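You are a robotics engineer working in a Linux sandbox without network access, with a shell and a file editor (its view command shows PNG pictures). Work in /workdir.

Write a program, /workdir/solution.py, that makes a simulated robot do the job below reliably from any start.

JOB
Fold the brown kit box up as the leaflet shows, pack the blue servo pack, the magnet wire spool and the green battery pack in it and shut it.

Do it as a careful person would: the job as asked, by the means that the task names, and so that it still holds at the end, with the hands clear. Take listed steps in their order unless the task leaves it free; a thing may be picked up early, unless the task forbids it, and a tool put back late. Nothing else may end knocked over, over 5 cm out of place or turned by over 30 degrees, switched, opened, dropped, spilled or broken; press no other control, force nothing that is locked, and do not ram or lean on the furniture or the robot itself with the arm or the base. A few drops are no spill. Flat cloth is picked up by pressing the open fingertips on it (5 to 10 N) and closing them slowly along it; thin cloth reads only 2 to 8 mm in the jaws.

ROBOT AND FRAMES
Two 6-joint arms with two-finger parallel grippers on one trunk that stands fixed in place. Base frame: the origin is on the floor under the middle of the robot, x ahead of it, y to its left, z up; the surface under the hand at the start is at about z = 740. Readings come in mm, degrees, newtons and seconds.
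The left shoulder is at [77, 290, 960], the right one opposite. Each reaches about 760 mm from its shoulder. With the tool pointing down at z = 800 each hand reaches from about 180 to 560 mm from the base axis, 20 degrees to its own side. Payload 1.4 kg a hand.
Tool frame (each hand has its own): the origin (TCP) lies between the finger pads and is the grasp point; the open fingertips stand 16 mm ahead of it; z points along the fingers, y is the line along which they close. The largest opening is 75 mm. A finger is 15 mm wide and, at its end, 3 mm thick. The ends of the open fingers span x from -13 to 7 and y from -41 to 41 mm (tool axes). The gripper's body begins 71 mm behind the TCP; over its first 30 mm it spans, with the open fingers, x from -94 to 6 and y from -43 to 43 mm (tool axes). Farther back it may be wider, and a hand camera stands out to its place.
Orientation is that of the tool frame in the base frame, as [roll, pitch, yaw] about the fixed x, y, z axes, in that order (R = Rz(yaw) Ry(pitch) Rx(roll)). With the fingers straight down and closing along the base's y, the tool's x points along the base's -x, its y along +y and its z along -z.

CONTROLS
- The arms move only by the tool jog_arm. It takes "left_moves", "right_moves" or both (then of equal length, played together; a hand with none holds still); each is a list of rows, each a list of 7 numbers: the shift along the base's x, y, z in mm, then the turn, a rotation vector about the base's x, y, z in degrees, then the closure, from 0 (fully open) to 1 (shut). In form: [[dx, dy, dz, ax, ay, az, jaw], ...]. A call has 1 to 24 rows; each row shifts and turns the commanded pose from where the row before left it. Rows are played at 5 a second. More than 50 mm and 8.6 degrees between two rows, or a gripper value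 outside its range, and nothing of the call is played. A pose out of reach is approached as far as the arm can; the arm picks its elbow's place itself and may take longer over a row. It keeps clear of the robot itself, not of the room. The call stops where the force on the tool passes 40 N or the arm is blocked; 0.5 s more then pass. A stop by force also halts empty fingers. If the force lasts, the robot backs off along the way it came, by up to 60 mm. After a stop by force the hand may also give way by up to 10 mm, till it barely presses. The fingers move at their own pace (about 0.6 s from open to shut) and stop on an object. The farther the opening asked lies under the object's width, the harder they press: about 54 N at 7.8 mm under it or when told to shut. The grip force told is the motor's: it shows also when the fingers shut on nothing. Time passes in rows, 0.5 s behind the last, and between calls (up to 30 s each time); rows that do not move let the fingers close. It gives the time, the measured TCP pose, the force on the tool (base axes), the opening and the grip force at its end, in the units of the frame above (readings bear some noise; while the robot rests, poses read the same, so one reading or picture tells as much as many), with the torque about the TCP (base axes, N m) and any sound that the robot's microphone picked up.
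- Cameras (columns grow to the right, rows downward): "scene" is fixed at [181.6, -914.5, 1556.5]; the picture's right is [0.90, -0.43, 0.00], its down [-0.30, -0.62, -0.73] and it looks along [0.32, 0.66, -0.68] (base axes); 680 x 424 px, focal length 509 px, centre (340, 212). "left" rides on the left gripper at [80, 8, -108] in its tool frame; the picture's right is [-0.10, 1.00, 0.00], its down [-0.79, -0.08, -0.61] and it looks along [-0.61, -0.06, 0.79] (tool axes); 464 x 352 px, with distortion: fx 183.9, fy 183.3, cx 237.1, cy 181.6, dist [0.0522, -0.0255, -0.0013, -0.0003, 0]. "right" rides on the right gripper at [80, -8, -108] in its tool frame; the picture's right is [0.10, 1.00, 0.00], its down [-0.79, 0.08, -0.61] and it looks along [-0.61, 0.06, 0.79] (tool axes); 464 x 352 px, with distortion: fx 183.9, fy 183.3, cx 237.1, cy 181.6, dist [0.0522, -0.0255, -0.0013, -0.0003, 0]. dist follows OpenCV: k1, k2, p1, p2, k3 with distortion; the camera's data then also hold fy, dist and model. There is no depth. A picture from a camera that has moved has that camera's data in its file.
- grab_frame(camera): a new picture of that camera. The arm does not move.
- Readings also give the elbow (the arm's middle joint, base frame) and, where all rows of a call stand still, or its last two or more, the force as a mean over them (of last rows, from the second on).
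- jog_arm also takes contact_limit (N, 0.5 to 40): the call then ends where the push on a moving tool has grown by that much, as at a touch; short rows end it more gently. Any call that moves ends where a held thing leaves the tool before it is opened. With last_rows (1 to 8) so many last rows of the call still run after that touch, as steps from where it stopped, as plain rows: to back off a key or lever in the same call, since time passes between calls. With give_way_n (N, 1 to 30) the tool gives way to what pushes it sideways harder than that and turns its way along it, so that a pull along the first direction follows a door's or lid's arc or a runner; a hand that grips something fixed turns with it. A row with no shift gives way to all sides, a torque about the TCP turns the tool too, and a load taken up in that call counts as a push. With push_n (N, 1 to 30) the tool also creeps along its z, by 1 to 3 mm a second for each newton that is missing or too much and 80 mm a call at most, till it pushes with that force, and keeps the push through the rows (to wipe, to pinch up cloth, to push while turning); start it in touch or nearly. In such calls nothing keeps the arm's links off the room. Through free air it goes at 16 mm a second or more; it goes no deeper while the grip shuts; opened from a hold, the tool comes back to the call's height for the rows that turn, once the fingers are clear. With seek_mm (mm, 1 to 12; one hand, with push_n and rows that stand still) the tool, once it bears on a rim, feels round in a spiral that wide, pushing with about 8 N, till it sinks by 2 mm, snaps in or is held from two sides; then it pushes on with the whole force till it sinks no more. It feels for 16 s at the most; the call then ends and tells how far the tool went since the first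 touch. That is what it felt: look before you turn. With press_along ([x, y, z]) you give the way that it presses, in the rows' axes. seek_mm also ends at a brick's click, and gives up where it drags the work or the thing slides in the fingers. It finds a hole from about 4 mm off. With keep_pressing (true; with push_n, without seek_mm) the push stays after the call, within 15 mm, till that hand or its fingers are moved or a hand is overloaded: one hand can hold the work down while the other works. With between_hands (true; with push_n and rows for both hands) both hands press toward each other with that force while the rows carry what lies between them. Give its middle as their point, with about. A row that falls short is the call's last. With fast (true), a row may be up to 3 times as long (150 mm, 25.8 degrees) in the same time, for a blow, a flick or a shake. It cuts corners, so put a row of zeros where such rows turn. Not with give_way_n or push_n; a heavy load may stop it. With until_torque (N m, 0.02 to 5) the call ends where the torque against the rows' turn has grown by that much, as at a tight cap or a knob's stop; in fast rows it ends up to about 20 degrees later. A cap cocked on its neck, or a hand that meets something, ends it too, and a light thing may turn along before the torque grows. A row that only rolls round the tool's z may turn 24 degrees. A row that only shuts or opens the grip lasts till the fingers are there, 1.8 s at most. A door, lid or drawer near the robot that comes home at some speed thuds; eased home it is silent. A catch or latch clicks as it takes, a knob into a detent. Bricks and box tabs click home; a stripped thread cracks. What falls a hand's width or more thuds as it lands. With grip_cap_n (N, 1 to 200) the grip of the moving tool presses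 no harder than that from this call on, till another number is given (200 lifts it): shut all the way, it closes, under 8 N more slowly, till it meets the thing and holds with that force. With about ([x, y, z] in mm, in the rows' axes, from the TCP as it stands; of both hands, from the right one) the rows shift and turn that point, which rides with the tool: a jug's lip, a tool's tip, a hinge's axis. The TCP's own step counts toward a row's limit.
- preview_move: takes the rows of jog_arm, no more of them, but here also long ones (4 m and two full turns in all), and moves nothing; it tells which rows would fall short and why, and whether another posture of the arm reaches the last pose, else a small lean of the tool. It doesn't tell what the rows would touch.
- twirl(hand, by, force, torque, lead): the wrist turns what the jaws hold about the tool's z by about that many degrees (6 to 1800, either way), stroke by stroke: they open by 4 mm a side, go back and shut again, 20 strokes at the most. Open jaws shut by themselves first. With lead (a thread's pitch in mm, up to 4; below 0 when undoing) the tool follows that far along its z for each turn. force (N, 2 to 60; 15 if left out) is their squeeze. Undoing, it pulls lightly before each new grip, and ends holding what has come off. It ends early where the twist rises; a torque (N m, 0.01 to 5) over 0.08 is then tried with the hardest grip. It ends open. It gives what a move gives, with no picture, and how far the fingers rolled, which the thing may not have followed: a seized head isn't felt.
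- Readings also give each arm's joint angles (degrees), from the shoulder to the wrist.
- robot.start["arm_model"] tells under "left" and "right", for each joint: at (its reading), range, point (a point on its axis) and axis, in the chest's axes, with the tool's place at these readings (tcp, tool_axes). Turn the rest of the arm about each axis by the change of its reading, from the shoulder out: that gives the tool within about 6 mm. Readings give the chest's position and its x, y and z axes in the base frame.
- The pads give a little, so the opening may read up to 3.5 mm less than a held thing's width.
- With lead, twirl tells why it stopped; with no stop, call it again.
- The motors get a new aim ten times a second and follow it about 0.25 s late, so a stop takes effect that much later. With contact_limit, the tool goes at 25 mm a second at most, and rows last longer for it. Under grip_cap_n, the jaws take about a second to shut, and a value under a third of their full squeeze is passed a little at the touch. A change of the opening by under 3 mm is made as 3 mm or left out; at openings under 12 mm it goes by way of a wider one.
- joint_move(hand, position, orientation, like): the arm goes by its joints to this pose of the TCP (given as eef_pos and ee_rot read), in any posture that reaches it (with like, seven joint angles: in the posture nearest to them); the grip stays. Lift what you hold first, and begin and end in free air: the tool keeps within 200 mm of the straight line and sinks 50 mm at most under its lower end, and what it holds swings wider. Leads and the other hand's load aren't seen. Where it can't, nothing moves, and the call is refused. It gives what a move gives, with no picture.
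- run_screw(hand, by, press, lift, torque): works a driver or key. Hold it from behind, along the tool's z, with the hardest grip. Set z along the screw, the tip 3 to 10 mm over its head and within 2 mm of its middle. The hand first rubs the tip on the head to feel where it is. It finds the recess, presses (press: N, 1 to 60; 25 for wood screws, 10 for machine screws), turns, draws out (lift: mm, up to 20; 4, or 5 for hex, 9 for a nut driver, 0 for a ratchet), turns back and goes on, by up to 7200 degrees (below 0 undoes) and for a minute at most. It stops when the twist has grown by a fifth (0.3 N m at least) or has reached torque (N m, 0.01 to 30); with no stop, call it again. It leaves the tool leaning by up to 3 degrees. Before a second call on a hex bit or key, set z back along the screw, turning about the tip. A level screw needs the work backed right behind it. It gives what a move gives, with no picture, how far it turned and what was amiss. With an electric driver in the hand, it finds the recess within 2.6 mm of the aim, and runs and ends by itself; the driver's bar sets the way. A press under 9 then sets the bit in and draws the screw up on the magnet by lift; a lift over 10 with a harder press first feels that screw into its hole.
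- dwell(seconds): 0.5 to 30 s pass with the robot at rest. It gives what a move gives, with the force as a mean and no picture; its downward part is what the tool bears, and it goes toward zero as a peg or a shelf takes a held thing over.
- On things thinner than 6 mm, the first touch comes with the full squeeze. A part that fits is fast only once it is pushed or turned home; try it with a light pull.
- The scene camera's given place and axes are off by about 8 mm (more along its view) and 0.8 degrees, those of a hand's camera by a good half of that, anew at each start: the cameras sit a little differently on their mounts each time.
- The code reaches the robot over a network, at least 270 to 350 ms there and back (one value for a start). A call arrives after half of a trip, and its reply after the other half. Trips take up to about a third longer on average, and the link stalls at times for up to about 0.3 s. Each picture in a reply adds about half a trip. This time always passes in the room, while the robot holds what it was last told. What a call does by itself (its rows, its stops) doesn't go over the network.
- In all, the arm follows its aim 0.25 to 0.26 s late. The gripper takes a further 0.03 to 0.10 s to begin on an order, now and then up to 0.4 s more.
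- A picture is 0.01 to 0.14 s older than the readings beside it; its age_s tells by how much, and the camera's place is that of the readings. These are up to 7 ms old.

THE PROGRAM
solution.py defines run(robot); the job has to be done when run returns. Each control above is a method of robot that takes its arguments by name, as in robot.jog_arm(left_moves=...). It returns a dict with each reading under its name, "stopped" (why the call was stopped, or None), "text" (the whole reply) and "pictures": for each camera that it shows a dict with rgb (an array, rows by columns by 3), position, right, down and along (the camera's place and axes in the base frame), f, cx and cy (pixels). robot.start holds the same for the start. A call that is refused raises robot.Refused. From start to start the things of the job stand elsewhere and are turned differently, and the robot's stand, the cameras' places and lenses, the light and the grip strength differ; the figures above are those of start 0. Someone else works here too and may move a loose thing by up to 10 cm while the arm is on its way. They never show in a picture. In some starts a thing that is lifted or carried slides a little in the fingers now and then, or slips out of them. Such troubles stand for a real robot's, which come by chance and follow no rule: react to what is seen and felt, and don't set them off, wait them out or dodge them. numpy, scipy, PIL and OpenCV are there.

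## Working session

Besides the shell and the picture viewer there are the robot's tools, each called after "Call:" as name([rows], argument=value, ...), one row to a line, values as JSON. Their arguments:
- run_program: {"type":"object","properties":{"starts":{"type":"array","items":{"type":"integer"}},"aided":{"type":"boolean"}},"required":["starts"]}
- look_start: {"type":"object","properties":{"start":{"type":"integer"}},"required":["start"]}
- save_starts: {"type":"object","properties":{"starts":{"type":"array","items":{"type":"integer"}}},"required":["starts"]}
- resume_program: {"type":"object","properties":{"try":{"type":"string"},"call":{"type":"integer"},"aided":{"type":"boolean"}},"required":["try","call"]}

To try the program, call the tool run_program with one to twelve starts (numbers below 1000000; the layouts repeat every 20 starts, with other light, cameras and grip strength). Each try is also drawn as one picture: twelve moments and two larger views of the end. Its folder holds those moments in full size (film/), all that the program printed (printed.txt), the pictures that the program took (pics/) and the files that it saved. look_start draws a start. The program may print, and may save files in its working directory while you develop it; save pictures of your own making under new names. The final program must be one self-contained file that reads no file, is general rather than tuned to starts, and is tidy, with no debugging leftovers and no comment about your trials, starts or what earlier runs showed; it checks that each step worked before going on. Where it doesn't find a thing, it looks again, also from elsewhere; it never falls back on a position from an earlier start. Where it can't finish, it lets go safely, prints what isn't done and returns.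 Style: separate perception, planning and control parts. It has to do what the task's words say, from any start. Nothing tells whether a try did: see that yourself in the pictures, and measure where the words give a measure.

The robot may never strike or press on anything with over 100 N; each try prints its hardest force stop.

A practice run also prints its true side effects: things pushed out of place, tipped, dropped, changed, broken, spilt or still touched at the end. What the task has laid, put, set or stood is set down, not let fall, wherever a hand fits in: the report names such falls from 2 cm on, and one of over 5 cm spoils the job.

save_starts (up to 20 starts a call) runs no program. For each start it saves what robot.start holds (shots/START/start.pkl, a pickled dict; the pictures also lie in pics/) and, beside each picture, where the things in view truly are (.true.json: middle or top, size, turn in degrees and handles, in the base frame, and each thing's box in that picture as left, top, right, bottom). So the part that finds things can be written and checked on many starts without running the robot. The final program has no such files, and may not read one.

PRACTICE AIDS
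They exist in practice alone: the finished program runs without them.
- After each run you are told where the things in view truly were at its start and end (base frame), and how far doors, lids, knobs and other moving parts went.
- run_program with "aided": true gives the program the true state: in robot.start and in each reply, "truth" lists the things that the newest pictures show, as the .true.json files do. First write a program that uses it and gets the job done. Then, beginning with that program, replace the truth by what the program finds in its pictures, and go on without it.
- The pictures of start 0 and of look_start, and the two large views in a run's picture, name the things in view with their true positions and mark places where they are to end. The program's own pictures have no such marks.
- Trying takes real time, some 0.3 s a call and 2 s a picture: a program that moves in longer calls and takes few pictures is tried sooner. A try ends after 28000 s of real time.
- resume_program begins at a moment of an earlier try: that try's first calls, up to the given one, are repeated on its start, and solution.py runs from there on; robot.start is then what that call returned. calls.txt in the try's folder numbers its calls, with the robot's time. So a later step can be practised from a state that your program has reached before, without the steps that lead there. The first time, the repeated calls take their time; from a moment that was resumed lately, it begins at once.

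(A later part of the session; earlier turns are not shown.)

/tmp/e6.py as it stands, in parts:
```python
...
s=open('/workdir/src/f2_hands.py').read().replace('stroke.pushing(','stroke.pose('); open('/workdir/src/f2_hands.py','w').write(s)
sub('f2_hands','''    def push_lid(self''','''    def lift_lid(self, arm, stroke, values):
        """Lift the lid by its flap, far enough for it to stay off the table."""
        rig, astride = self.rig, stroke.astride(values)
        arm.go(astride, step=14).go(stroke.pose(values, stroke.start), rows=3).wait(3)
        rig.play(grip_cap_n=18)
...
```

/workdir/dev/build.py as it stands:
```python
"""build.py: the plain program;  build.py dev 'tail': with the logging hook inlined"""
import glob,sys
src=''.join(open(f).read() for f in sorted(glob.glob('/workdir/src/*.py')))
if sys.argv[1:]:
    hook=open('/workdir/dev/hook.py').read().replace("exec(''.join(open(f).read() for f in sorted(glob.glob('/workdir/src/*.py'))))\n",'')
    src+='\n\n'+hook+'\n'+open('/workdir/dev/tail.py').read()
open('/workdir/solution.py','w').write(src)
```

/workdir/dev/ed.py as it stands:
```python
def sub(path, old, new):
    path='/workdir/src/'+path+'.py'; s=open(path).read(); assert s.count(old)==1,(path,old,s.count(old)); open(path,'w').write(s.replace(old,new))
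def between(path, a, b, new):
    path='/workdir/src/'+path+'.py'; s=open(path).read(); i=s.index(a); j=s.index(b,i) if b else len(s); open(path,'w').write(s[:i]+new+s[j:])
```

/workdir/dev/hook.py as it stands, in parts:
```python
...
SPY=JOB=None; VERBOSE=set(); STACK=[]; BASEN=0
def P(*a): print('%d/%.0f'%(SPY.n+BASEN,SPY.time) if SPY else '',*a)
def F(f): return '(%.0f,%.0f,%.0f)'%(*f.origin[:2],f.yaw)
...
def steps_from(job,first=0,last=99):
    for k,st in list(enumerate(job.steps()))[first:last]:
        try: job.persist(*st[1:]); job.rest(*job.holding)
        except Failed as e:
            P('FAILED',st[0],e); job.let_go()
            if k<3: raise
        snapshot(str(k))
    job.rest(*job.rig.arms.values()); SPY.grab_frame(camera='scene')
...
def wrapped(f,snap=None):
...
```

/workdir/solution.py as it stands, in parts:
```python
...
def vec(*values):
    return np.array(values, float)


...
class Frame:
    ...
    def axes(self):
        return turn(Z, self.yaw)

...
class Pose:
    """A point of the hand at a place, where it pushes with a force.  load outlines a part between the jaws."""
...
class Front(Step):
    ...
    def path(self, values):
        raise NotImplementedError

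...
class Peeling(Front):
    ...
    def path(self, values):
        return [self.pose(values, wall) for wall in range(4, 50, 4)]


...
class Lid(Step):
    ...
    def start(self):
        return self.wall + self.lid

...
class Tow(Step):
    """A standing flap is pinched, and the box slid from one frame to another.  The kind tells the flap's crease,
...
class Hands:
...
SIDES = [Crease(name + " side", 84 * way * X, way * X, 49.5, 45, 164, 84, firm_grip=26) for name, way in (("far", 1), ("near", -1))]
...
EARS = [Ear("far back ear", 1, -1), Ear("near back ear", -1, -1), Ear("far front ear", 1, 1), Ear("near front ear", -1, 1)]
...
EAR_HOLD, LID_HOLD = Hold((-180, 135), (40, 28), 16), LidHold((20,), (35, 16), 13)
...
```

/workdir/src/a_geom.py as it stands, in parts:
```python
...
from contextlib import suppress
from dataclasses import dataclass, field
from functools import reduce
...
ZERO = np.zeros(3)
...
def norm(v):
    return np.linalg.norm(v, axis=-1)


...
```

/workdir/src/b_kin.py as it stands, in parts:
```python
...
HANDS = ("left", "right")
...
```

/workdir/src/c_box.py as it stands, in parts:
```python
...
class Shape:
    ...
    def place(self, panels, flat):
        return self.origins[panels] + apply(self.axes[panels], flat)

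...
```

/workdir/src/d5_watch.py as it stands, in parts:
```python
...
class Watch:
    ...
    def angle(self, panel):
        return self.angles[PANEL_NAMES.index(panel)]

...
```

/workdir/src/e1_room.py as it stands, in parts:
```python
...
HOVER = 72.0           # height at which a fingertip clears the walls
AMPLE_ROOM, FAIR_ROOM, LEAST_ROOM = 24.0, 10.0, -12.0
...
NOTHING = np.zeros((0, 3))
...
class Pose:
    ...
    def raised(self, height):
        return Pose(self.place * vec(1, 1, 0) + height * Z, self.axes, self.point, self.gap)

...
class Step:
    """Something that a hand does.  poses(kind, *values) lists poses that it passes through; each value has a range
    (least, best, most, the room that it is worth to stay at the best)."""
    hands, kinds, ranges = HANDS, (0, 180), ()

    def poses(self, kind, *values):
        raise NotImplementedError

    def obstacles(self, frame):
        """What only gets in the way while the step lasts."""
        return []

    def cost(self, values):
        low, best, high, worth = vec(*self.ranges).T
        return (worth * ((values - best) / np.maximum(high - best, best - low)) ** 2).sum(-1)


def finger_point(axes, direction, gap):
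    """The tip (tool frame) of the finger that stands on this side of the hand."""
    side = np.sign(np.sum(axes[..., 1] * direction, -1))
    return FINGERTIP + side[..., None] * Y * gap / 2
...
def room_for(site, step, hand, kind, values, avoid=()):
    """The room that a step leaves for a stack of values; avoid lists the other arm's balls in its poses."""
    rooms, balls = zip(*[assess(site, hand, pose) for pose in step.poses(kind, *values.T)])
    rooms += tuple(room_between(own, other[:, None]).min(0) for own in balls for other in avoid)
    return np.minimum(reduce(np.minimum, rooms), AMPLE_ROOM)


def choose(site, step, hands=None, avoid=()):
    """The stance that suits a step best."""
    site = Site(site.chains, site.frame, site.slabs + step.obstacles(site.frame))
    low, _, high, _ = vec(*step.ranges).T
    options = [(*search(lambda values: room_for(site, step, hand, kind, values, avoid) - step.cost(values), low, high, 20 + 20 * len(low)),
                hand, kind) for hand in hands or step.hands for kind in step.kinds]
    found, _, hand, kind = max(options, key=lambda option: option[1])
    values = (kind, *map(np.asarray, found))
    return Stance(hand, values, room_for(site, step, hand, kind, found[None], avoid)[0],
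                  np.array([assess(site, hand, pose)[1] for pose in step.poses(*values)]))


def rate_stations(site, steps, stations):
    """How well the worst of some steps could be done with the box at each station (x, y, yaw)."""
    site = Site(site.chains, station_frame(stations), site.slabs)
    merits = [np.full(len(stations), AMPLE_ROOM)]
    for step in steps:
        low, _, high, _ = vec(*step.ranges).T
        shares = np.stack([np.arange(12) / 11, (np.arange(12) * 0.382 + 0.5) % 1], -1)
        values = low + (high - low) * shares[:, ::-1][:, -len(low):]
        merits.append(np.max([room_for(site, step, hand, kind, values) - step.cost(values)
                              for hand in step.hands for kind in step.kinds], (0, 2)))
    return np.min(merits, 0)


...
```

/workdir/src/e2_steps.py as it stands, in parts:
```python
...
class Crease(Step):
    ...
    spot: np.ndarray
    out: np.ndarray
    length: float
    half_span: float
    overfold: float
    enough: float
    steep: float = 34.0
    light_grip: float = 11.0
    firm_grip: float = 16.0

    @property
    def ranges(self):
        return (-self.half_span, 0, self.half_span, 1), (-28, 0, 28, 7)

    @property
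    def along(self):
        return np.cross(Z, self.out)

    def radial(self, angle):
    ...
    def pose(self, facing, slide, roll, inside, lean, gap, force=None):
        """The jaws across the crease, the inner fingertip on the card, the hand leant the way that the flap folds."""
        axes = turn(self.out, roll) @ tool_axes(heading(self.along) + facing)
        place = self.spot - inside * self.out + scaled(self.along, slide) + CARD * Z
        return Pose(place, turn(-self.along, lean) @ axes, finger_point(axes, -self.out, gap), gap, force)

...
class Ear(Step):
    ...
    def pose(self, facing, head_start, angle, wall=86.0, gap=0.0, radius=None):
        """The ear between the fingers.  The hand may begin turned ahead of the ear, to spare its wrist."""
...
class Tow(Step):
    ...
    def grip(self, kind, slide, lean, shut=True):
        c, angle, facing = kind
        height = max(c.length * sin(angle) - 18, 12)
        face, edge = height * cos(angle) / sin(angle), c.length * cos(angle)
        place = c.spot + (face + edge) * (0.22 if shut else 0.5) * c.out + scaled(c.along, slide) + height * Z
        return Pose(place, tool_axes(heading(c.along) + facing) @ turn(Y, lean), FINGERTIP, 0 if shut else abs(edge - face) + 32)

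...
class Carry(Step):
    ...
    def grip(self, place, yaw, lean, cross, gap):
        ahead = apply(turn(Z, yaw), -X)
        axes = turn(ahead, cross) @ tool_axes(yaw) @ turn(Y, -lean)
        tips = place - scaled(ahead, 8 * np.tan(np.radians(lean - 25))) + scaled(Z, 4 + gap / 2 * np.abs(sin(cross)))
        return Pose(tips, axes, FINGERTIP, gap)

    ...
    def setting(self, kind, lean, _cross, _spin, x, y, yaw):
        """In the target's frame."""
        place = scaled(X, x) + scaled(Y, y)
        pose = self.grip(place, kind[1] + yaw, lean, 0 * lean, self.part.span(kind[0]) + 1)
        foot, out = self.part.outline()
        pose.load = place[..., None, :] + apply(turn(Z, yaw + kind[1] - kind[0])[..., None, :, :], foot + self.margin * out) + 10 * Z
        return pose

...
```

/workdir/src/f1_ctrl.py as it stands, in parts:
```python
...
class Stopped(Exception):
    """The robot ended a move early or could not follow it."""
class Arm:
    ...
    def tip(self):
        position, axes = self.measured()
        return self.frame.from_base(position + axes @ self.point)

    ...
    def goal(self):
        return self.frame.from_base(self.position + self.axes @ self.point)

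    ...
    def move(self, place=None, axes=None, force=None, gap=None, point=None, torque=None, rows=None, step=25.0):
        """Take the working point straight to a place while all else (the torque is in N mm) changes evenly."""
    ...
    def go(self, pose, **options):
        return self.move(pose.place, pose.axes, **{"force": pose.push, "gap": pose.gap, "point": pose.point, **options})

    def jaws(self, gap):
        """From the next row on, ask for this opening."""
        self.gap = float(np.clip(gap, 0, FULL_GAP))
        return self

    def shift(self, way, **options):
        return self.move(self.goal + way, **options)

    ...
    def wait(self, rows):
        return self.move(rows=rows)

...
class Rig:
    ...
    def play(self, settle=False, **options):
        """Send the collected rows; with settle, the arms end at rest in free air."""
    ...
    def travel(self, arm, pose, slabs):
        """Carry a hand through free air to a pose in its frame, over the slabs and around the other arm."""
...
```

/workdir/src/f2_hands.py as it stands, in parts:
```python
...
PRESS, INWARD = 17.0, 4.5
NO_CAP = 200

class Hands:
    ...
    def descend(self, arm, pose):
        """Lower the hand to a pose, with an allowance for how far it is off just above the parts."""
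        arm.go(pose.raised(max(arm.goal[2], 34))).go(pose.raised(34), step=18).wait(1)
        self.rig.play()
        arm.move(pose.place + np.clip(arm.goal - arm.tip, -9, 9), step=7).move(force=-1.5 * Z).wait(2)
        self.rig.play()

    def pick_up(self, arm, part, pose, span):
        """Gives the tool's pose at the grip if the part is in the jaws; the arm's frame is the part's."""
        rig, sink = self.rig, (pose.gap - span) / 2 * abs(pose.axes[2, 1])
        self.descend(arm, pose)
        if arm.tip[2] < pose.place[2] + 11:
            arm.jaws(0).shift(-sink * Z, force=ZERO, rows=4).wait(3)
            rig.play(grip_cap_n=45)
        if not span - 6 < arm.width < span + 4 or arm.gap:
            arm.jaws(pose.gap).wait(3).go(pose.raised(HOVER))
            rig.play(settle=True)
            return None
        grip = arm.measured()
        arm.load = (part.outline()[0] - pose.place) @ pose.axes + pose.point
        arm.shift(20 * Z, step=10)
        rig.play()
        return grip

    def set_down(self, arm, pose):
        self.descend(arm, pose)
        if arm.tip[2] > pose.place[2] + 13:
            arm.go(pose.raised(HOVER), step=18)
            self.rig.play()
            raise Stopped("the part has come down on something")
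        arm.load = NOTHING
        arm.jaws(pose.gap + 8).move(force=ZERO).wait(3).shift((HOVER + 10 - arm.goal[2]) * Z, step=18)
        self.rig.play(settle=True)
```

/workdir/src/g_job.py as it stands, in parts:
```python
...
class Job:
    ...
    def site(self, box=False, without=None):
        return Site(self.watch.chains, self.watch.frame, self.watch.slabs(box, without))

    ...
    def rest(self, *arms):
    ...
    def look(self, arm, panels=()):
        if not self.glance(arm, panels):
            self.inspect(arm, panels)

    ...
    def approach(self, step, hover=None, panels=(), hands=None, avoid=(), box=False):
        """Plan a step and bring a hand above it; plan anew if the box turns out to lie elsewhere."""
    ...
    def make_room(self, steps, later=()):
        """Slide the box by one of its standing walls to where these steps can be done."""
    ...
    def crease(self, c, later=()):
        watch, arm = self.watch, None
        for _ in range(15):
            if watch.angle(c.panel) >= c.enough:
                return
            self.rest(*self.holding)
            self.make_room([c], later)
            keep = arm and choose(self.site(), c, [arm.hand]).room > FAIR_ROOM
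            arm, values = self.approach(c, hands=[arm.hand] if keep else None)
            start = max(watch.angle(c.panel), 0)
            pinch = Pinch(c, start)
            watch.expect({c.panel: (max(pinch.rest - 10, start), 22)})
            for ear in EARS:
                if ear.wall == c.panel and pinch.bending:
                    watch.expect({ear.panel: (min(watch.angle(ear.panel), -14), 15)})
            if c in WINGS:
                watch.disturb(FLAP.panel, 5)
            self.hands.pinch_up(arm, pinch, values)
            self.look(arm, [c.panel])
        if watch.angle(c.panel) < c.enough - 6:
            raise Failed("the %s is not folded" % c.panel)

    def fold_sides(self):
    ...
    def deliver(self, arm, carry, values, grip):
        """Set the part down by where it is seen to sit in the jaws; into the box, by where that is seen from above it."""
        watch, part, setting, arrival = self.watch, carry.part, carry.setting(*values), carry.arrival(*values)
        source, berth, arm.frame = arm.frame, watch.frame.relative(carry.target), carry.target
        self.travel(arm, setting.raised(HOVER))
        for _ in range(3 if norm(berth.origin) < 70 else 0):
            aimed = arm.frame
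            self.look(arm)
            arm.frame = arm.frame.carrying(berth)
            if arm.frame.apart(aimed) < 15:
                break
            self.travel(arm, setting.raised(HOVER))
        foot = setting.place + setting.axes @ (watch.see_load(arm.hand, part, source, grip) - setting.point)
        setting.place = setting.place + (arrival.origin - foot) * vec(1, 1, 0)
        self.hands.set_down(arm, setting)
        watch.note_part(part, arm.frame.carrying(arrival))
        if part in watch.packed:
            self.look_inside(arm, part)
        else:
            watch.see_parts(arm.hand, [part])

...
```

```bash
cd /workdir; python dev/rp.py 84 37 76 128 ns,nfe,nbe; echo; python dev/rp.py 87 32 64 116 ns,nfe,nbe; echo; python dev/rp.py 87 58 287 378 nwg,flap
```

```text
77 l n10 [-92 46 -1][-164 44 -2] z[1 -4] w72/72 G0 F[-0 7 39] (374,94,-6) ns=0 nfe=0 nbe=0  
78 l n10 [-66 43 5][-137 39 0] z[4 -6] w71/72 G0 F[-2 4 34] (374,94,-6) ns=-0 nfe=1 nbe=0  
79 l n10 [-68 40 6][-139 39 0] z[5 -5] w71/72 G0 F[1 4 34] (372,94,-5) ns=-0 nfe=1 nbe=0  
80 l n6 [-72 44 8][-133 42 1] z[7 -6] w62/61 G0 F[-6 5 35] (372,93,-5) ns=-0 nfe=2 nbe=0  
81 l n9 [-74 45 3][-110 43 35] z[-40 -7] w48/49 G0 F[-4 1 18] (373,93,-5) ns=0 nfe=1 nbe=0  
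82 l n13 [-61 39 79][-134 38 66] z[10 -5] w75/75 G0 F[2 1 -1] (372,94,-5) ns=0 nfe=1 nbe=0  
84 l n18 [-101 -31 98][-128 39 95] z[1 -2] w75/75 G0 F[-3 2 -0] (372,94,-5) ns=0 nfe=1 nbe=0  
86 l n18 [-73 51 66][-148 50 63] z[2 -7] w75/75 G0 F[3 -2 -0] (372,94,-5) nfe=1 ns=0 nbe=0  
88 l n10 [-87 53 6][-159 51 5] z[1 -9] w72/72 G0 F[-1 1 6] (372,94,-5) nfe=1 ns=0 nbe=0  row 10 (left hand): the force on the tool passed 
89 l n10 [-81 60 92][-156 58 92] z[0 -3] w75/75 G0 F[1 1 -2] (372,93,-5) nfe=1 ns=0 nbe=0  
90 l n18 [-97 -26 105][-126 43 107] z[-0 2] w75/75 G0 F[-4 4 -1] (372,93,-5) ns=0 nfe=1 nbe=0  
92 l n18 [-70 54 74][-145 53 75] z[-1 -8] w75/75 G0 F[2 -2 -0] (372,93,-5) nfe=1 ns=0 nbe=0  
94 l n10 [-88 58 1][-160 55 3] z[-1 -8] w71/72 G0 F[-4 2 30] (373,92,-5) nfe=1 ns=0 nbe=0  
95 l n10 [-74 55 2][-145 53 2] z[0 -9] w72/72 G0 F[-4 2 26] (374,92,-5) nfe=1 ns=0 nbe=0  
96 l n10 [-80 53 2][-152 52 2] z[0 -9] w72/72 G0 F[-4 3 28] (374,92,-5) nfe=1 ns=0 nbe=0  
97 l n5 [-76 55 4][-130 53 5] z[-1 -9] w54/54 G0 F[-8 1 22] (374,92,-5) nfe=1 ns=0 nbe=0  
98 l n9 [-74 55 4][-104 52 34] z[-44 -11] w43/44 G0 F[-4 0 15] (374,92,-5) nfe=1 ns=0 nbe=0  
99 l n13 [-67 50 76][-136 48 77] z[-0 -10] w69/69 G0 F[3 0 -2] (371,93,-5) nfe=1 ns=0 nbe=0  
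101 l n16 [-99 -36 105][-126 34 106] z[0 0] w75/75 G0 F[-3 3 -1] (371,93,-5) ns=0 nbe=0 nfe=1  
103 l n18 [-71 46 77][-146 44 78] z[-0 -3] w75/75 G0 F[3 -2 0] (371,93,-5) ns=0 nfe=1 nbe=0  
105 l n10 [-89 52 0][-160 50 2] z[-1 -2] w71/72 G0 F[-4 2 27] (371,93,-5) nfe=1 ns=0 nbe=0  
106 l n10 [-74 49 2][-145 47 1] z[1 -3] w71/72 G0 F[-4 0 26] (372,93,-5) ns=0 nfe=1 nbe=0  
107 l n5 [-70 49 3][-141 48 3] z[-0 -3] w71/60 G15 F[-8 -0 21] (372,93,-5) ns=2 nfe=1 nbe=0  
108 l n9 [-68 50 3][-102 48 37] z[-44 -5] w48/47 G0 F[-6 -0 15] (371,93,-5) ns=0 nfe=1 nbe=0  
109 l n13 [-59 46 78][-133 45 76] z[1 -4] w74/74 G0 F[3 2 -1] (368,95,-4) ns=0 nfe=1 nbe=0  
111 l n18 [-101 -33 103][-127 36 103] z[1 0] w74/75 G0 F[-3 3 -0] (368,95,-4) ns=0 nfe=1 nbe=0  
113 l n18 [68 7 71][101 7 71] z[1 -1] w34/34 G0 F[-6 4 -0] (368,95,-4) ns=0  
115 l n10 [80 8 31][89 8 31] z[0 -0] w10/0 G0 F[5 -2 0] (368,95,-4) ns=0  
116 l n10 [80 12 30][83 12 30] z[0 -0] w2/0 G25 F[3 -5 -0] (361,109,22) ns=0  
117 l n12 [67 12 78][100 13 79] z[1 -1] w33/34 G0 F[-1 -1 -1] (368,107,22) ns=0  
119 l n8 [-141 5 68][-66 7 67] z[-0 -0] w75/75 G0 F[2 -4 -2] (368,107,22) ns=0 nbe=0 nfe=1  
121 l n10 [-153 4 1][-81 6 3] z[1 0] w72/72 G0 F[1 0 22] (368,107,22) ns=0 nbe=0 nfe=1  
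122 l n5 [-136 6 2][-77 8 3] z[2 1] w60/51 G14 F[-7 2 18] (366,106,22) ns=0 nbe=0 nfe=1  
123 l n9 [-106 7 33][-76 8 3] z[-45 -2] w42/43 G0 F[-4 3 16] (366,106,22) ns=8 nbe=0 nfe=1  
124 l n13 [-142 -4 74][-75 -2 76] z[1 -1] w67/67 G0 F[0 -2 -2] (366,106,22) ns=8 nbe=0 nfe=1  
126 l n11 [-127 -32 104][-103 39 106] z[0 1] w75/75 G0 F[-0 -0 -2] (366,106,22) ns=8 nbe=0 nfe=1  
128 l n12 [-143 -2 71][-68 1 71] z[0 -1] w75/75 G0 F[0 3 0] (366,106,22) ns=8 nbe=0 nfe=1  

65 l n10 [-97 23 0][-168 23 1] z[-1 -8] w71/72 G0 F[-5 4 29] (382,98,-7) ns=0 nfe=0 nbe=0  
66 l n10 [-78 20 2][-149 19 1] z[1 -9] w71/72 G0 F[-0 3 24] (383,97,-7) ns=1 nfe=0 nbe=0  
67 l n10 [-86 21 0][-158 20 -1] z[1 -9] w71/72 G0 F[-4 3 26] (383,97,-7) ns=1 nfe=0 nbe=0  
68 l n5 [-81 22 3][-142 21 4] z[-1 -9] w61/53 G14 F[-9 1 23] (383,97,-7) ns=2 nfe=0 nbe=0  
69 l n9 [-78 21 5][-109 19 36] z[-43 -10] w44/44 G0 F[-4 2 17] (383,97,-7) ns=0 nfe=0 nbe=0  
70 l n13 [-76 19 74][-145 19 74] z[0 -9] w69/69 G0 F[2 0 -1] (380,99,-6) ns=0 nfe=0 nbe=0  
72 l n18 [-106 -41 103][-131 30 103] z[0 0] w75/75 G0 F[-2 3 -0] (380,99,-6) ns=0 nbe=0 nfe=0  
74 l n18 [-77 28 72][-152 30 72] z[-0 -8] w75/75 G0 F[3 -1 -0] (380,99,-6) ns=0 nfe=0 nbe=0  
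76 l n10 [-95 34 0][-167 35 1] z[-0 -7] w72/72 G0 F[-4 3 29] (381,98,-6) ns=0 nfe=0 nbe=0  
77 l n10 [-79 29 2][-151 29 1] z[1 -8] w72/72 G0 F[-0 2 24] (382,97,-7) ns=0 nfe=0 nbe=0  
78 l n10 [-85 31 1][-156 31 0] z[1 -8] w72/72 G0 F[-3 3 26] (382,97,-7) ns=0 nfe=0 nbe=0  
79 l n5 [-80 33 3][-143 32 3] z[-0 -7] w63/55 G14 F[-9 4 23] (382,97,-7) ns=1 nfe=0 nbe=0  
80 l n9 [-77 32 5][-110 30 37] z[-43 -9] w46/45 G0 F[-4 1 17] (382,97,-7) ns=0 nfe=0 nbe=0  
81 l n13 [-77 32 71][-148 32 71] z[0 -8] w70/70 G0 F[3 1 -2] (379,98,-6) ns=0 nfe=0 nbe=0  
83 l n18 [-106 -41 104][-131 29 104] z[0 -0] w75/75 G0 F[-3 3 -0] (379,98,-6) ns=0 nbe=0 nfe=0  
85 l n18 [-75 35 72][-151 36 72] z[-0 -8] w75/75 G0 F[3 -1 -1] (379,98,-6) ns=0 nfe=0 nbe=0  
87 l n10 [-95 40 -0][-167 40 0] z[-0 -6] w72/72 G0 F[-4 4 29] (380,98,-6) ns=0 nfe=0 nbe=0  
88 l n10 [-76 36 4][-148 36 2] z[1 -8] w72/72 G0 F[2 2 27] (381,97,-6) ns=-0 nfe=1 nbe=0  
89 l n10 [-88 39 -0][-160 39 -1] z[1 -7] w72/72 G0 F[-4 3 27] (380,97,-6) ns=0 nfe=1 nbe=0  
90 l n5 [-83 40 3][-143 39 4] z[-1 -7] w60/50 G15 F[-9 2 24] (380,97,-6) ns=2 nfe=1 nbe=0  
91 l n9 [-80 39 5][-109 38 33] z[-44 -7] w40/42 G0 F[-4 0 16] (380,97,-6) ns=1 nfe=1 nbe=0  
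92 l n13 [-77 38 72][-143 39 72] z[0 -7] w66/66 G0 F[2 0 -1] (378,98,-5) ns=1 nfe=1 nbe=0  
94 l n18 [-107 -41 104][-131 30 104] z[0 -0] w75/75 G0 F[-3 3 -0] (378,98,-5) ns=1 nbe=0 nfe=1  
96 l n18 [-77 41 72][-152 42 72] z[-0 -7] w75/75 G0 F[3 -0 -1] (378,98,-5) nfe=1 ns=1 nbe=0  
98 l n10 [-94 45 0][-165 46 0] z[-0 -6] w72/72 G0 F[-3 3 28] (378,98,-5) nfe=1 ns=1 nbe=0  
99 l n10 [-78 41 2][-149 41 0] z[1 -7] w72/72 G0 F[2 2 24] (379,98,-6) nfe=1 ns=0 nbe=0  
100 l n10 [-87 42 1][-158 42 -0] z[1 -7] w72/72 G0 F[-3 2 26] (379,98,-6) nfe=1 ns=0 nbe=0  
101 l n5 [-82 43 3][-143 43 4] z[-1 -6] w61/52 G13 F[-8 2 22] (379,98,-6) nfe=1 ns=2 nbe=0  
102 l n9 [-79 42 5][-108 41 34] z[-44 -7] w41/43 G0 F[-5 0 16] (379,98,-6) nfe=1 ns=1 nbe=0  
103 l n13 [-76 42 73][-143 42 72] z[0 -7] w67/67 G0 F[3 1 -1] (377,98,-5) nfe=1 ns=1 nbe=0  
105 l n18 [-107 -40 105][-132 31 105] z[-0 0] w75/75 G0 F[-4 2 -1] (377,98,-5) ns=1 nbe=0 nfe=1  
107 l n18 [-77 41 72][-152 42 72] z[-0 -8] w75/75 G0 F[3 -1 -1] (377,98,-5) nfe=1 ns=1 nbe=0  
109 l n10 [-92 44 1][-162 44 1] z[1 -8] w70/72 G0 F[-4 3 27] (377,98,-5) nfe=1 ns=1 nbe=0  
110 l n10 [-82 42 2][-153 43 1] z[1 -9] w71/72 G0 F[-0 1 25] (378,98,-5) nfe=1 ns=1 nbe=0  
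111 l n5 [-79 43 3][-143 44 3] z[0 -8] w64/57 G13 F[-8 1 20] (378,98,-5) nfe=1 ns=3 nbe=0  
112 l n9 [-82 44 6][-118 43 43] z[-45 -8] w52/45 G2 F[-4 -1 15] (380,97,-5) nfe=1 ns=57 nbe=0  
113 l n13 [-82 41 74][-153 40 72] z[1 -9] w72/71 G0 F[2 1 -1] (383,97,-6) nfe=1 ns=26 nbe=0  
115 l n3 [-76 33 73][-151 34 72] z[0 -8] w75/75 G0 F[-2 1 -0] (383,97,-6) ns=26 nfe=1 nbe=0  

288 r n10 [-155 -202 4][-92 -202 3] z[-1 6] w62/64 G0 F[-5 -2 27] (327,-21,12) nwg=0 flap=53  
289 r n10 [-139 -199 3][-77 -201 4] z[1 6] w62/64 G0 F[2 -2 24] (328,-20,13) nwg=-0 flap=53  
290 r n10 [-145 -199 3][-83 -200 5] z[1 6] w62/64 G0 F[-2 -1 25] (327,-20,13) nwg=0 flap=53  
291 r n5 [-137 -198 5][-81 -200 5] z[0 7] w56/48 G14 F[-9 -3 20] (327,-20,13) nwg=2 flap=53  
292 r n9 [-104 -197 32][-78 -199 6] z[-44 7] w36/37 G0 F[-5 1 15] (327,-21,13) nwg=0 flap=39  
293 r n13 [-136 -204 71][-73 -205 72] z[1 5] w64/63 G0 F[1 1 -2] (326,-22,12) nwg=0 flap=41  
295 r n5 [-150 -191 104][-76 -206 104] z[-0 0] w75/75 G0 F[-0 -1 -2] (326,-22,12) nwg=0 flap=41  
297 r n8 [-144 -217 103][-78 -181 102] z[-1 -0] w75/75 G0 F[-3 -0 -1] (326,-22,12) nwg=0 flap=41  
299 r n7 [-124 -234 104][-97 -164 104] z[0 -0] w75/75 G0 F[-4 -0 0] (326,-22,12) nwg=0 flap=41  
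301 r n9 [-172 -165 205][-107 -129 205] z[0 -0] w75/75 G0 F[0 -1 -2] (326,-22,12) nwg=0 flap=41  
303 r n7 [-139 -209 71][-64 -211 71] z[-0 1] w75/75 G0 F[0 0 2] (326,-22,12) nwg=0 flap=41  
305 r n10 [-148 -211 2][-86 -212 4] z[1 1] w62/64 G0 F[-2 -0 23] (326,-22,12) nwg=0 flap=41  
306 r n5 [-135 -210 5][-83 -212 5] z[0 1] w52/43 G15 F[-9 -2 19] (326,-22,12) nwg=2 flap=41  
307 r n9 [-105 -210 28][-81 -212 6] z[-44 1] w33/35 G0 F[-7 1 13] (326,-22,12) nwg=1 flap=41  
308 r n13 [-134 -212 72][-74 -213 73] z[1 0] w60/60 G0 F[-0 2 -3] (325,-23,11) nwg=1 flap=41  
310 r n4 [-146 -192 105][-72 -206 105] z[0 -0] w75/75 G0 F[-0 -0 -3] (325,-23,11) nwg=1 flap=41  
312 r n8 [-142 -218 105][-76 -182 105] z[-0 -0] w75/75 G0 F[-4 -1 0] (325,-23,11) nwg=1 flap=41  
314 r n7 [-121 -235 106][-95 -165 106] z[0 -0] w75/75 G0 F[-3 0 0] (325,-23,11) nwg=1 flap=41  
316 r n9 [-172 -165 204][-107 -128 203] z[-0 -0] w75/75 G0 F[-0 -0 -2] (325,-23,11) nwg=1 flap=41  
318 r n7 [-140 -212 70][-65 -213 69] z[-1 -0] w75/75 G0 F[1 0 2] (325,-23,11) nwg=1 flap=41  
320 r n10 [-146 -211 2][-83 -212 4] z[2 0] w62/64 G0 F[-1 -2 23] (325,-23,11) nwg=1 flap=41  
321 r n5 [-134 -211 4][-81 -212 5] z[1 0] w53/45 G16 F[-9 -2 18] (325,-23,11) nwg=2 flap=41  
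322 r n9 [-104 -210 29][-80 -212 6] z[-43 1] w34/35 G0 F[-9 1 12] (326,-23,11) nwg=0 flap=41  
323 r n13 [-138 -212 72][-76 -213 74] z[2 0] w61/61 G0 F[-0 1 -1] (324,-23,11) nwg=0 flap=41  
325 r n4 [-146 -189 106][-72 -204 106] z[0 0] w75/75 G0 F[-1 -1 -2] (324,-23,11) nwg=0 flap=41  
327 r n8 [-144 -215 105][-78 -179 106] z[0 0] w75/75 G0 F[-3 0 1] (324,-23,11) nwg=0 flap=41  
329 r n7 [-123 -232 106][-96 -163 106] z[1 0] w75/75 G0 F[-3 -1 -0] (324,-23,11) nwg=0 flap=41  
331 r n9 [-173 -163 205][-107 -127 205] z[-0 0] w75/75 G0 F[1 -1 -3] (324,-23,11) nwg=0 flap=41  
333 r n7 [-143 -208 71][-68 -210 69] z[-1 0] w75/75 G0 F[-0 -1 1] (324,-23,11) nwg=0 flap=41  
335 r n10 [-150 -211 2][-87 -213 4] z[1 0] w63/64 G0 F[-4 -1 23] (324,-23,11) nwg=0 flap=41  
336 r n5 [-132 -211 4][-85 -212 5] z[1 0] w47/43 G0 F[-5 -0 12] (324,-23,11) nwg=-0 flap=41  
337 r n9 [-109 -211 30][-83 -212 6] z[-44 1] w35/35 G0 F[-7 0 13] (324,-23,11) nwg=0 flap=41  
338 r n13 [-135 -214 72][-74 -215 74] z[2 -0] w60/60 G0 F[0 1 -2] (323,-23,10) nwg=0 flap=41  
340 r n4 [-146 -191 104][-73 -206 104] z[0 0] w75/75 G0 F[0 -1 -2] (323,-23,10) nwg=0 flap=41  
342 r n8 [-143 -217 106][-77 -181 106] z[0 -0] w75/75 G0 F[-3 0 0] (323,-23,10) nwg=0 flap=41  
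344 r n7 [-123 -234 105][-96 -164 105] z[0 -0] w75/75 G0 F[-3 1 -1] (323,-23,10) nwg=0 flap=41  
346 r n9 [-172 -165 206][-106 -129 205] z[-0 -0] w75/75 G0 F[0 -1 -2] (323,-23,10) nwg=0 flap=41  
348 r n8 [-141 -226 72][-66 -227 72] z[-0 3] w75/75 G0 F[0 1 1] (323,-23,10) nwg=0 flap=41  
350 r n10 [-151 -226 3][-89 -228 4] z[1 3] w63/64 G0 F[-3 -1 26] (323,-23,10) nwg=0 flap=41  
351 r n10 [-140 -227 2][-77 -229 4] z[2 3] w63/64 G0 F[-3 -4 22] (323,-23,10) nwg=0 flap=41  
352 r n10 [-145 -226 1][-82 -228 4] z[2 3] w63/64 G0 F[-2 -1 24] (323,-23,10) nwg=0 flap=41  
353 r n5 [-136 -226 4][-80 -227 5] z[2 4] w56/48 G13 F[-8 -2 17] (323,-23,10) nwg=2 flap=41  
354 r n9 [-105 -226 30][-78 -228 5] z[-42 5] w37/37 G0 F[-6 0 14] (323,-23,10) nwg=0 flap=41  
355 r n13 [-136 -230 71][-73 -231 73] z[2 2] w64/63 G0 F[-0 2 -1] (321,-23,9) nwg=0 flap=41  
357 r n5 [-144 -194 105][-71 -208 105] z[0 0] w74/75 G0 F[-0 -1 -1] (321,-23,9) nwg=0 flap=41  
359 r n8 [-140 -219 105][-75 -183 106] z[0 -0] w74/75 G0 F[-2 0 -0] (321,-23,9) nwg=0 flap=41  
361 r n7 [-121 -235 104][-94 -166 105] z[0 -0] w74/75 G0 F[-3 -0 -1] (321,-23,9) nwg=0 flap=41  
363 r n24 [-78 -215 105][-152 -204 105] z[-0 -0] w74/75 G0 F[3 -0 0] (321,-23,9) nwg=0 flap=41  
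364 r n6 [-72 -196 105][-146 -208 105] z[-0 0] w74/75 G0 F[2 1 -0] (321,-23,9) nwg=0 flap=41  
366 r n24 [-155 -251 79][-137 -179 86] z[-2 5] w74/75 G0 F[-0 1 2] (321,-23,9) nwg=0 flap=41  
367 r n18 [-142 -228 72][-68 -228 71] z[-1 10] w74/75 G0 F[-1 1 2] (321,-23,9) nwg=0 flap=41  
369 r n10 [-150 -229 4][-88 -230 5] z[1 11] w62/64 G0 F[-4 -2 23] (322,-23,9) nwg=0 flap=41  
370 r n10 [-135 -231 4][-73 -232 7] z[3 10] w62/64 G0 F[1 -2 25] (322,-22,9) nwg=-0 flap=41  
371 r n10 [-147 -229 2][-85 -230 5] z[2 11] w62/64 G0 F[-3 -1 22] (322,-22,9) nwg=0 flap=41  
372 r n5 [-134 -229 4][-83 -229 6] z[2 12] w52/45 G15 F[-8 -0 19] (321,-22,9) nwg=1 flap=41  
373 r n9 [-117 -228 33][-91 -230 6] z[-44 12] w37/36 G0 F[-6 2 14] (324,-21,10) nwg=25 flap=28  
374 r n13 [-148 -232 70][-87 -234 73] z[3 9] w61/61 G0 F[0 1 -3] (324,-21,10) nwg=25 flap=41  
376 r n8 [-142 -215 105][-76 -179 105] z[0 0] w75/75 G0 F[1 -0 -2] (324,-21,10) nwg=25 flap=41  
378 r n8 [-141 -227 73][-66 -228 72] z[-0 3] w75/75 G0 F[-0 1 1] (324,-21,10) nwg=25 flap=41  
```

```bash
cd /workdir; python - <<'E'
exec(open('dev/ed.py').read())
sub('a_geom','from dataclasses import dataclass, field','from dataclasses import dataclass, field, replace')
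sub('e1_room','''    (least, best, most, the room that it is worth to stay at the best)."""
    hands, kinds, ranges = HANDS, (0, 180), ()
''','''    (least, best, most, the room that it is worth to stay at the best).  misses lists the hand and kind of vain tries."""
    hands, kinds, ranges, misses = HANDS, (0, 180), (), ()
''')
sub('e1_room','''        return (worth * ((values - best) / np.maximum(high - best, best - low)) ** 2).sum(-1)
''','''        return (worth * ((values - best) / np.maximum(high - best, best - low)) ** 2).sum(-1)

    def trust(self, hand, kind, merit):
        """What is left of a stance's merit after the misses in it."""
        return np.minimum(merit, merit / 2 ** self.misses.count((hand, kind)))
''')
sub('e1_room','''max(options, key=lambda option: option[1])
    values = (kind''','''max(options, key=lambda option: step.trust(*option[2:], option[1]))
    values = (kind''')
sub('e1_room','''np.max([room_for(site, step, hand, kind, values) - step.cost(values)
''','''np.max([step.trust(hand, kind, room_for(site, step, hand, kind, values) - step.cost(values))
''')
sub('e2_steps','''    firm_grip: float = 16.0
''','''    firm_grip: float = 16.0
    misses: tuple = ()
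''')
sub('g_job','''        watch, arm = self.watch, None
        for _ in range(15):
            if watch.angle(c.panel) >= c.enough:
                return
            self.rest(*self.holding)
            self.make_room([c], later)
            keep = arm and choose(self.site(), c, [arm.hand]).room > FAIR_ROOM
            arm, values = self.approach(c, hands=[arm.hand] if keep else None)
''','''        """Pinch a flap up stroke by stroke; after a stroke in vain, another stance is preferred."""
        watch, arm, step = self.watch, None, c
        for _ in range(18):
            if watch.angle(c.panel) >= c.enough:
                return
            self.rest(*self.holding)
            self.make_room([step], later)
            keep = arm and choose(self.site(), step, [arm.hand]).room > FAIR_ROOM
            arm, values = self.approach(step, hands=[arm.hand] if keep else None)
''')
sub('g_job','''            self.look(arm, [c.panel])
        if watch.angle(c.panel) < c.enough - 6:''','''            self.look(arm, [c.panel])
            if watch.angle(c.panel) < min(start + 3, c.enough - 10):
                step, arm = replace(step, misses=(*step.misses, (arm.hand, values[0]))), None
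        if watch.angle(c.panel) < c.enough - 6:''')
sub('f2_hands','''    def set_down(self, arm, pose):
        self.descend(arm, pose)
        if arm.tip[2] > pose.place[2] + 13:
            arm.go(pose.raised(HOVER), step=18)
            self.rig.play()
            raise Stopped("the part has come down on something")
        arm.load = NOTHING
        arm.jaws(pose.gap + 8).move(force=ZERO).wait(3).shift((HOVER + 10 - arm.goal[2]) * Z, step=18)
        self.rig.play(settle=True)
''','''    def set_down(self, arm, pose, in_box=False):
        """A part that touches down early is taken out of the box again.  On the open table, it must have swung round
        in the jaws, and is pressed flat in an eased grip."""
        self.descend(arm, pose)
        early = arm.tip[2] > pose.place[2] + 13
        if early and in_box:
            arm.go(pose.raised(HOVER), step=18)
            self.rig.play()
            raise Stopped("the part has come down on something")
        arm.load = NOTHING
        if early:
            arm.jaws(0).move(force=-4 * Z, rows=3).wait(7)
            self.rig.play(grip_cap_n=5)
        arm.jaws(pose.gap + 8).move(force=ZERO).wait(3).shift((HOVER + 10 - arm.goal[2]) * Z, step=18)
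        self.rig.play(settle=True, grip_cap_n=PART_GRIP)
''')
sub('f2_hands','rig.play(grip_cap_n=45)','rig.play(grip_cap_n=PART_GRIP)')
sub('f2_hands','NO_CAP = 200','PART_GRIP, NO_CAP = 45, 200')
sub('g_job','''        self.travel(arm, setting.raised(HOVER))
        for _ in range(3 if norm(berth.origin) < 70 else 0):''','''        in_box = norm(berth.origin) < 70
        self.travel(arm, setting.raised(HOVER))
        for _ in range(3 if in_box else 0):''')
sub('g_job','self.hands.set_down(arm, setting)','self.hands.set_down(arm, setting, in_box)')
E
grep -n "def search" -A16 src/a_geom.py; cat dev/dry.py | head -70; sed -n 1,60p src/d5_watch.py
```

```text
115:def search(merit, low, high, count, rounds=4):
116-    """The best values within bounds and their merit, by sampling ever more narrowly."""
117-    random = np.random.default_rng(0)
118-    values = random.uniform(low, high, (2 * count, len(low)))
119-    for _ in range(rounds):
120-        merits = merit(values)
121-        best = values[np.argsort(-merits)[:count // 8]]
122-        near = best[random.integers(len(best) // 2, size=count)] + random.normal(size=(count, len(low))) * 0.7 * best.std(0)
123-        values = np.vstack([best, np.clip(near, low, high)])
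124-    return best[0], merits.max()
"""dry run of solution.py on an ideal fake robot with a crude renderer: catches exceptions, and shows the plans"""
import sys,pickle,os,numpy as np
sys.path.insert(0,'/workdir/dev')
from lay import layout
G={}; exec(open('/workdir/solution.py').read(),G); globals().update({k:v for k,v in G.items() if k[0]!='_'})
class Fake:
    class Refused(Exception): pass
    def __init__(s,i):
        s.start=pickle.load(open(f'/workdir/shots/{i}/start.pkl','rb')); s.r={k:v for k,v in s.start.items() if k not in('arm_model','pictures')}; s.r['stopped']=None; s.r['time_s']=0
    def jog_arm(s,left_moves=None,right_moves=None,**kw):
        for h,m in (('left',left_moves),('right',right_moves)):
            for row in m or []:
                assert np.isfinite(row).all() and norm(row[:3])<=50 and norm(row[3:6])<=8.6 and 0<=row[6]<=1
                p,a=read_pose(s.r,h); s.r[h+'_eef_pos']=list(p+row[:3]); s.r[h+'_ee_rot']=list(Rotation.from_matrix(turn(row[3:6])@a).as_euler('xyz',degrees=True)); s.r[h+'_gripper_width']=max(75*(1-row[6]),WIDTH[0])
        s.r['time_s']+=.2*len(left_moves or right_moves)+.9
        return dict(s.r)
    def joint_move(s,hand,position,orientation): s.r[hand+'_eef_pos']=position; s.r[hand+'_ee_rot']=orientation; return dict(s.r)
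    def grab_frame(s,camera): s.r['time_s']+=.6; return dict(pictures={camera:s.start['pictures'][camera]})
    def dwell(s,seconds): return dict(s.r)
WIDTH=[2]
def fake_survey(w,scene,pictures):
    T=layout(I); b=T['brown kit box']; w.frame=Frame(vec(*b['centre'][:2],740),wrap(b['yaw']+180))
    w.places={p:Frame(vec(*T[p.name]['centre'][:2],740),T[p.name].get('yaw',0)) for p in PARTS}
    rx,ry=RED[I]; x,y=CELLS[...,0],CELLS[...,1]
    w.clutter=[Slab((x<rx-155)|(np.hypot(x-rx,y-ry)<100)|(np.hypot(x-rx-258,y-ry-13)<105)|((y<ry-657)&(x>rx-62)),CLUTTER_HEIGHT)]
    for h in HANDS: w.latest[h]=pictures[h][0].tint(Palette.learn(pictures[h]))
    return True
def fake_see(w,hand):
    if w.other_cases: w.angles,w.doubts=max(map(w.folds,({},*w.other_cases)),key=lambda c:c[0].sum()); w.other_cases=[]
    for k in np.flatnonzero(w.doubts>KNOWN): w.angles[k]+=FIX.get(PANEL_NAMES[k],0)*(w.angles[k]>20)
    w.doubts=np.minimum(w.doubts,2); w.drift=2; return w.frame
FIX={'far side':3,'near side':3,'far wing':3,'near wing':3,**{e.panel:1 for e in EARS}}
RED={0:(295,352),1:(295,301),2:(345,402),3:(295,352),4:(295,301),5:(345,352),6:(345,301),7:(295,301),8:(295,402),9:(395,401),10:(395,302),11:(345,402),12:(295,402),13:(395,402),14:(295,452),15:(345,352),16:(345,452),17:(345,402),18:(295,251),19:(345,452)}
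Watch.survey=fake_survey; Watch.see_box=fake_see; Watch.see_parts=lambda w,h,ps:{p:w.place_of(p) for p in ps}
Watch.find_packed=lambda w,h,p:(w.packed[p],0.5 if p.round and not HIT.get(I,0)>3 and [HIT.__setitem__(I,HIT.get(I,0)+1)] else .8); HIT={}
Watch.see_load=lambda w,h,p,src,g:(src.origin-g[0])@g[1]*vec(1,0,1)
_pu=Hands.pick_up
def pu(h,arm,part,pose,span):
    WIDTH[0]=span; r=_pu(h,arm,part,pose,span); WIDTH[0]=2; return r
Hands.pick_up=pu
_tf=Hands.tuck_front
def tf(*a):
    WIDTH[0]=8; r=_tf(*a); WIDTH[0]=2; return True
Hands.tuck_front=tf
os.makedirs('/tmp/dry',exist_ok=True); so=sys.stdout
for I in eval(sys.argv[1]) if sys.argv[1:] else [15]:
    G['NT'].clear(); os.makedirs('/tmp/dry/%d'%I,exist_ok=True); os.chdir('/tmp/dry/%d'%I); G['run'](Fake(I)); sys.stdout=so
    L=open('out.txt').read().splitlines(); print(I,' | '.join(re.sub(r'station \S+ -> | \d+s$','',l.split(' ',1)[1]) for l in L if any(k in l for k in('station','ABORT','STOP','FAILED','end ',)) or (' room ' in l and float(l.split(' room ')[1].split()[0])<8))+'  t='+L[-1].split()[0])
    if any('CRASH' in l for l in L): print('\n'.join(L[-7:])); break


# =====================================================================================================
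# Perception: what is known of the work place
# =====================================================================================================

class Watch:
    """Keeps the box's frame and folds, the clutter and the parts' places (of packed ones: in the box frame) up to
    date from pictures."""

    def __init__(self, robot):
        self.robot = robot
        self.cameras = {hand: HandCamera(hand, robot.start) for hand in HANDS}
        self.chains = {hand: camera.chain for hand, camera in self.cameras.items()}
        self.palettes, self.latest, self.places, self.packed = {}, {}, {}, {}
        self.frame, self.drift, self.clutter = BASE, 0.0, []
        self.angles, self.doubts = np.zeros((2, len(PANELS)))
        self.other_cases, self.askew, self.sighted = [], set(), None

    def grab(self, camera):
        return Picture(self.robot.grab_frame(camera=camera)["pictures"][camera])

    def angle(self, panel):
        return self.angles[PANEL_NAMES.index(panel)]

    def sure_of(self, panels):
        return (self.doubts[panel_numbers(*panels)] < KNOWN).all()

    def expect(self, case, *other_cases):
        """The box is handled.  Each case tells how its folds may come out, as {panel: (angle, doubt)}; with no
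        doubt, a fold is locked.  The next picture that can tell them apart decides."""
        self.angles, self.doubts = self.folds(case)
        self.other_cases, self.drift = other_cases, max(self.drift, 8)

    def folds(self, case):
        angles, doubts = self.angles.copy(), self.doubts.copy()
        for number, fold in zip(panel_numbers(*case), case.values()):
            angles[number], doubts[number] = fold
        return angles, doubts

    def disturb(self, panel, doubt):
        number = PANEL_NAMES.index(panel)
        if self.doubts[number] or not self.angles[number]:
            self.doubts[number] = max(doubt, self.doubts[number])

    def doubt_folds(self, doubt):
        """Widen the doubt of all folds that have been touched and aren't locked, so that it also takes in the other cases."""
        angles, doubts = map(np.array, zip(*[self.folds(case) for case in ({}, *self.other_cases)]))
        self.angles, self.other_cases = angles.mean(0), ()
        self.doubts = np.maximum(doubts.max(0), doubt * doubts.any(0)) + np.ptp(angles, axis=0) / 4

    def loose_panels(self):
        return [name for name in PANEL_NAMES if not self.sure_of([name])]

    def place_of(self, part):
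        return self.frame.carrying(self.packed[part]) if part in self.packed else self.places.get(part)

    def note_part(self, part, place):
        self.places.pop(part, None)
        self.packed.pop(part, None)
```

```bash
cd /workdir; cat > dev/tail.py <<'E'
TIME_UP=600
def packtest(job):
    steps_from(job,0,1)
    far=SPY.T['blue servo pack']['centre'][0]>650
    done=[0]
    pu=Hands.pick_up
    def off(h,arm,part,pose,span):
        t=SPY.T[part.name]; P('  aim',F(arm.frame),'true',np.round(t['centre']),round(t.get('yaw',0)))
        if far and not done[0]:
            done[0]=1; ahead=-pose.axes[:,0]*vec(1,1,0); ahead=ahead/norm(ahead); pose=Pose(pose.place+20*ahead,pose.axes,pose.point,pose.gap)
        return pu(h,arm,part,pose,span)
    Hands.pick_up=off
    VERBOSE.update(['set_down','pick_up'])
    steps_from(job,6,9)
def run(robot):
    x={t['name']:t for t in robot.start['truth']}['blue servo pack']['centre'][0]
    wrapped(packtest if x>620 else lambda j:steps_from(j,0,2))(robot)
E
python dev/build.py dev; python - <<'E'
import sys; sys.path.insert(0,'/workdir')
import solution as s, numpy as np
from dataclasses import replace
c=s.SIDES[1]; d=replace(c,misses=(('left',180),('left',180)))
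print(d.trust('left',180,np.array([20.,-4])), d.trust('left',0,20.), c.trust('left',180,20.), s.EARS[0].trust('left',90,5.), s.EAR_HOLD.trust('left',135,3.))
t=s.Tow(((c,50.,0),),s.BASE,s.BASE); print(t.trust('left',t.kinds[0],3.))
E
```

```text
[ 5. -4.] 20.0 20.0 5.0 3.0
3.0
```

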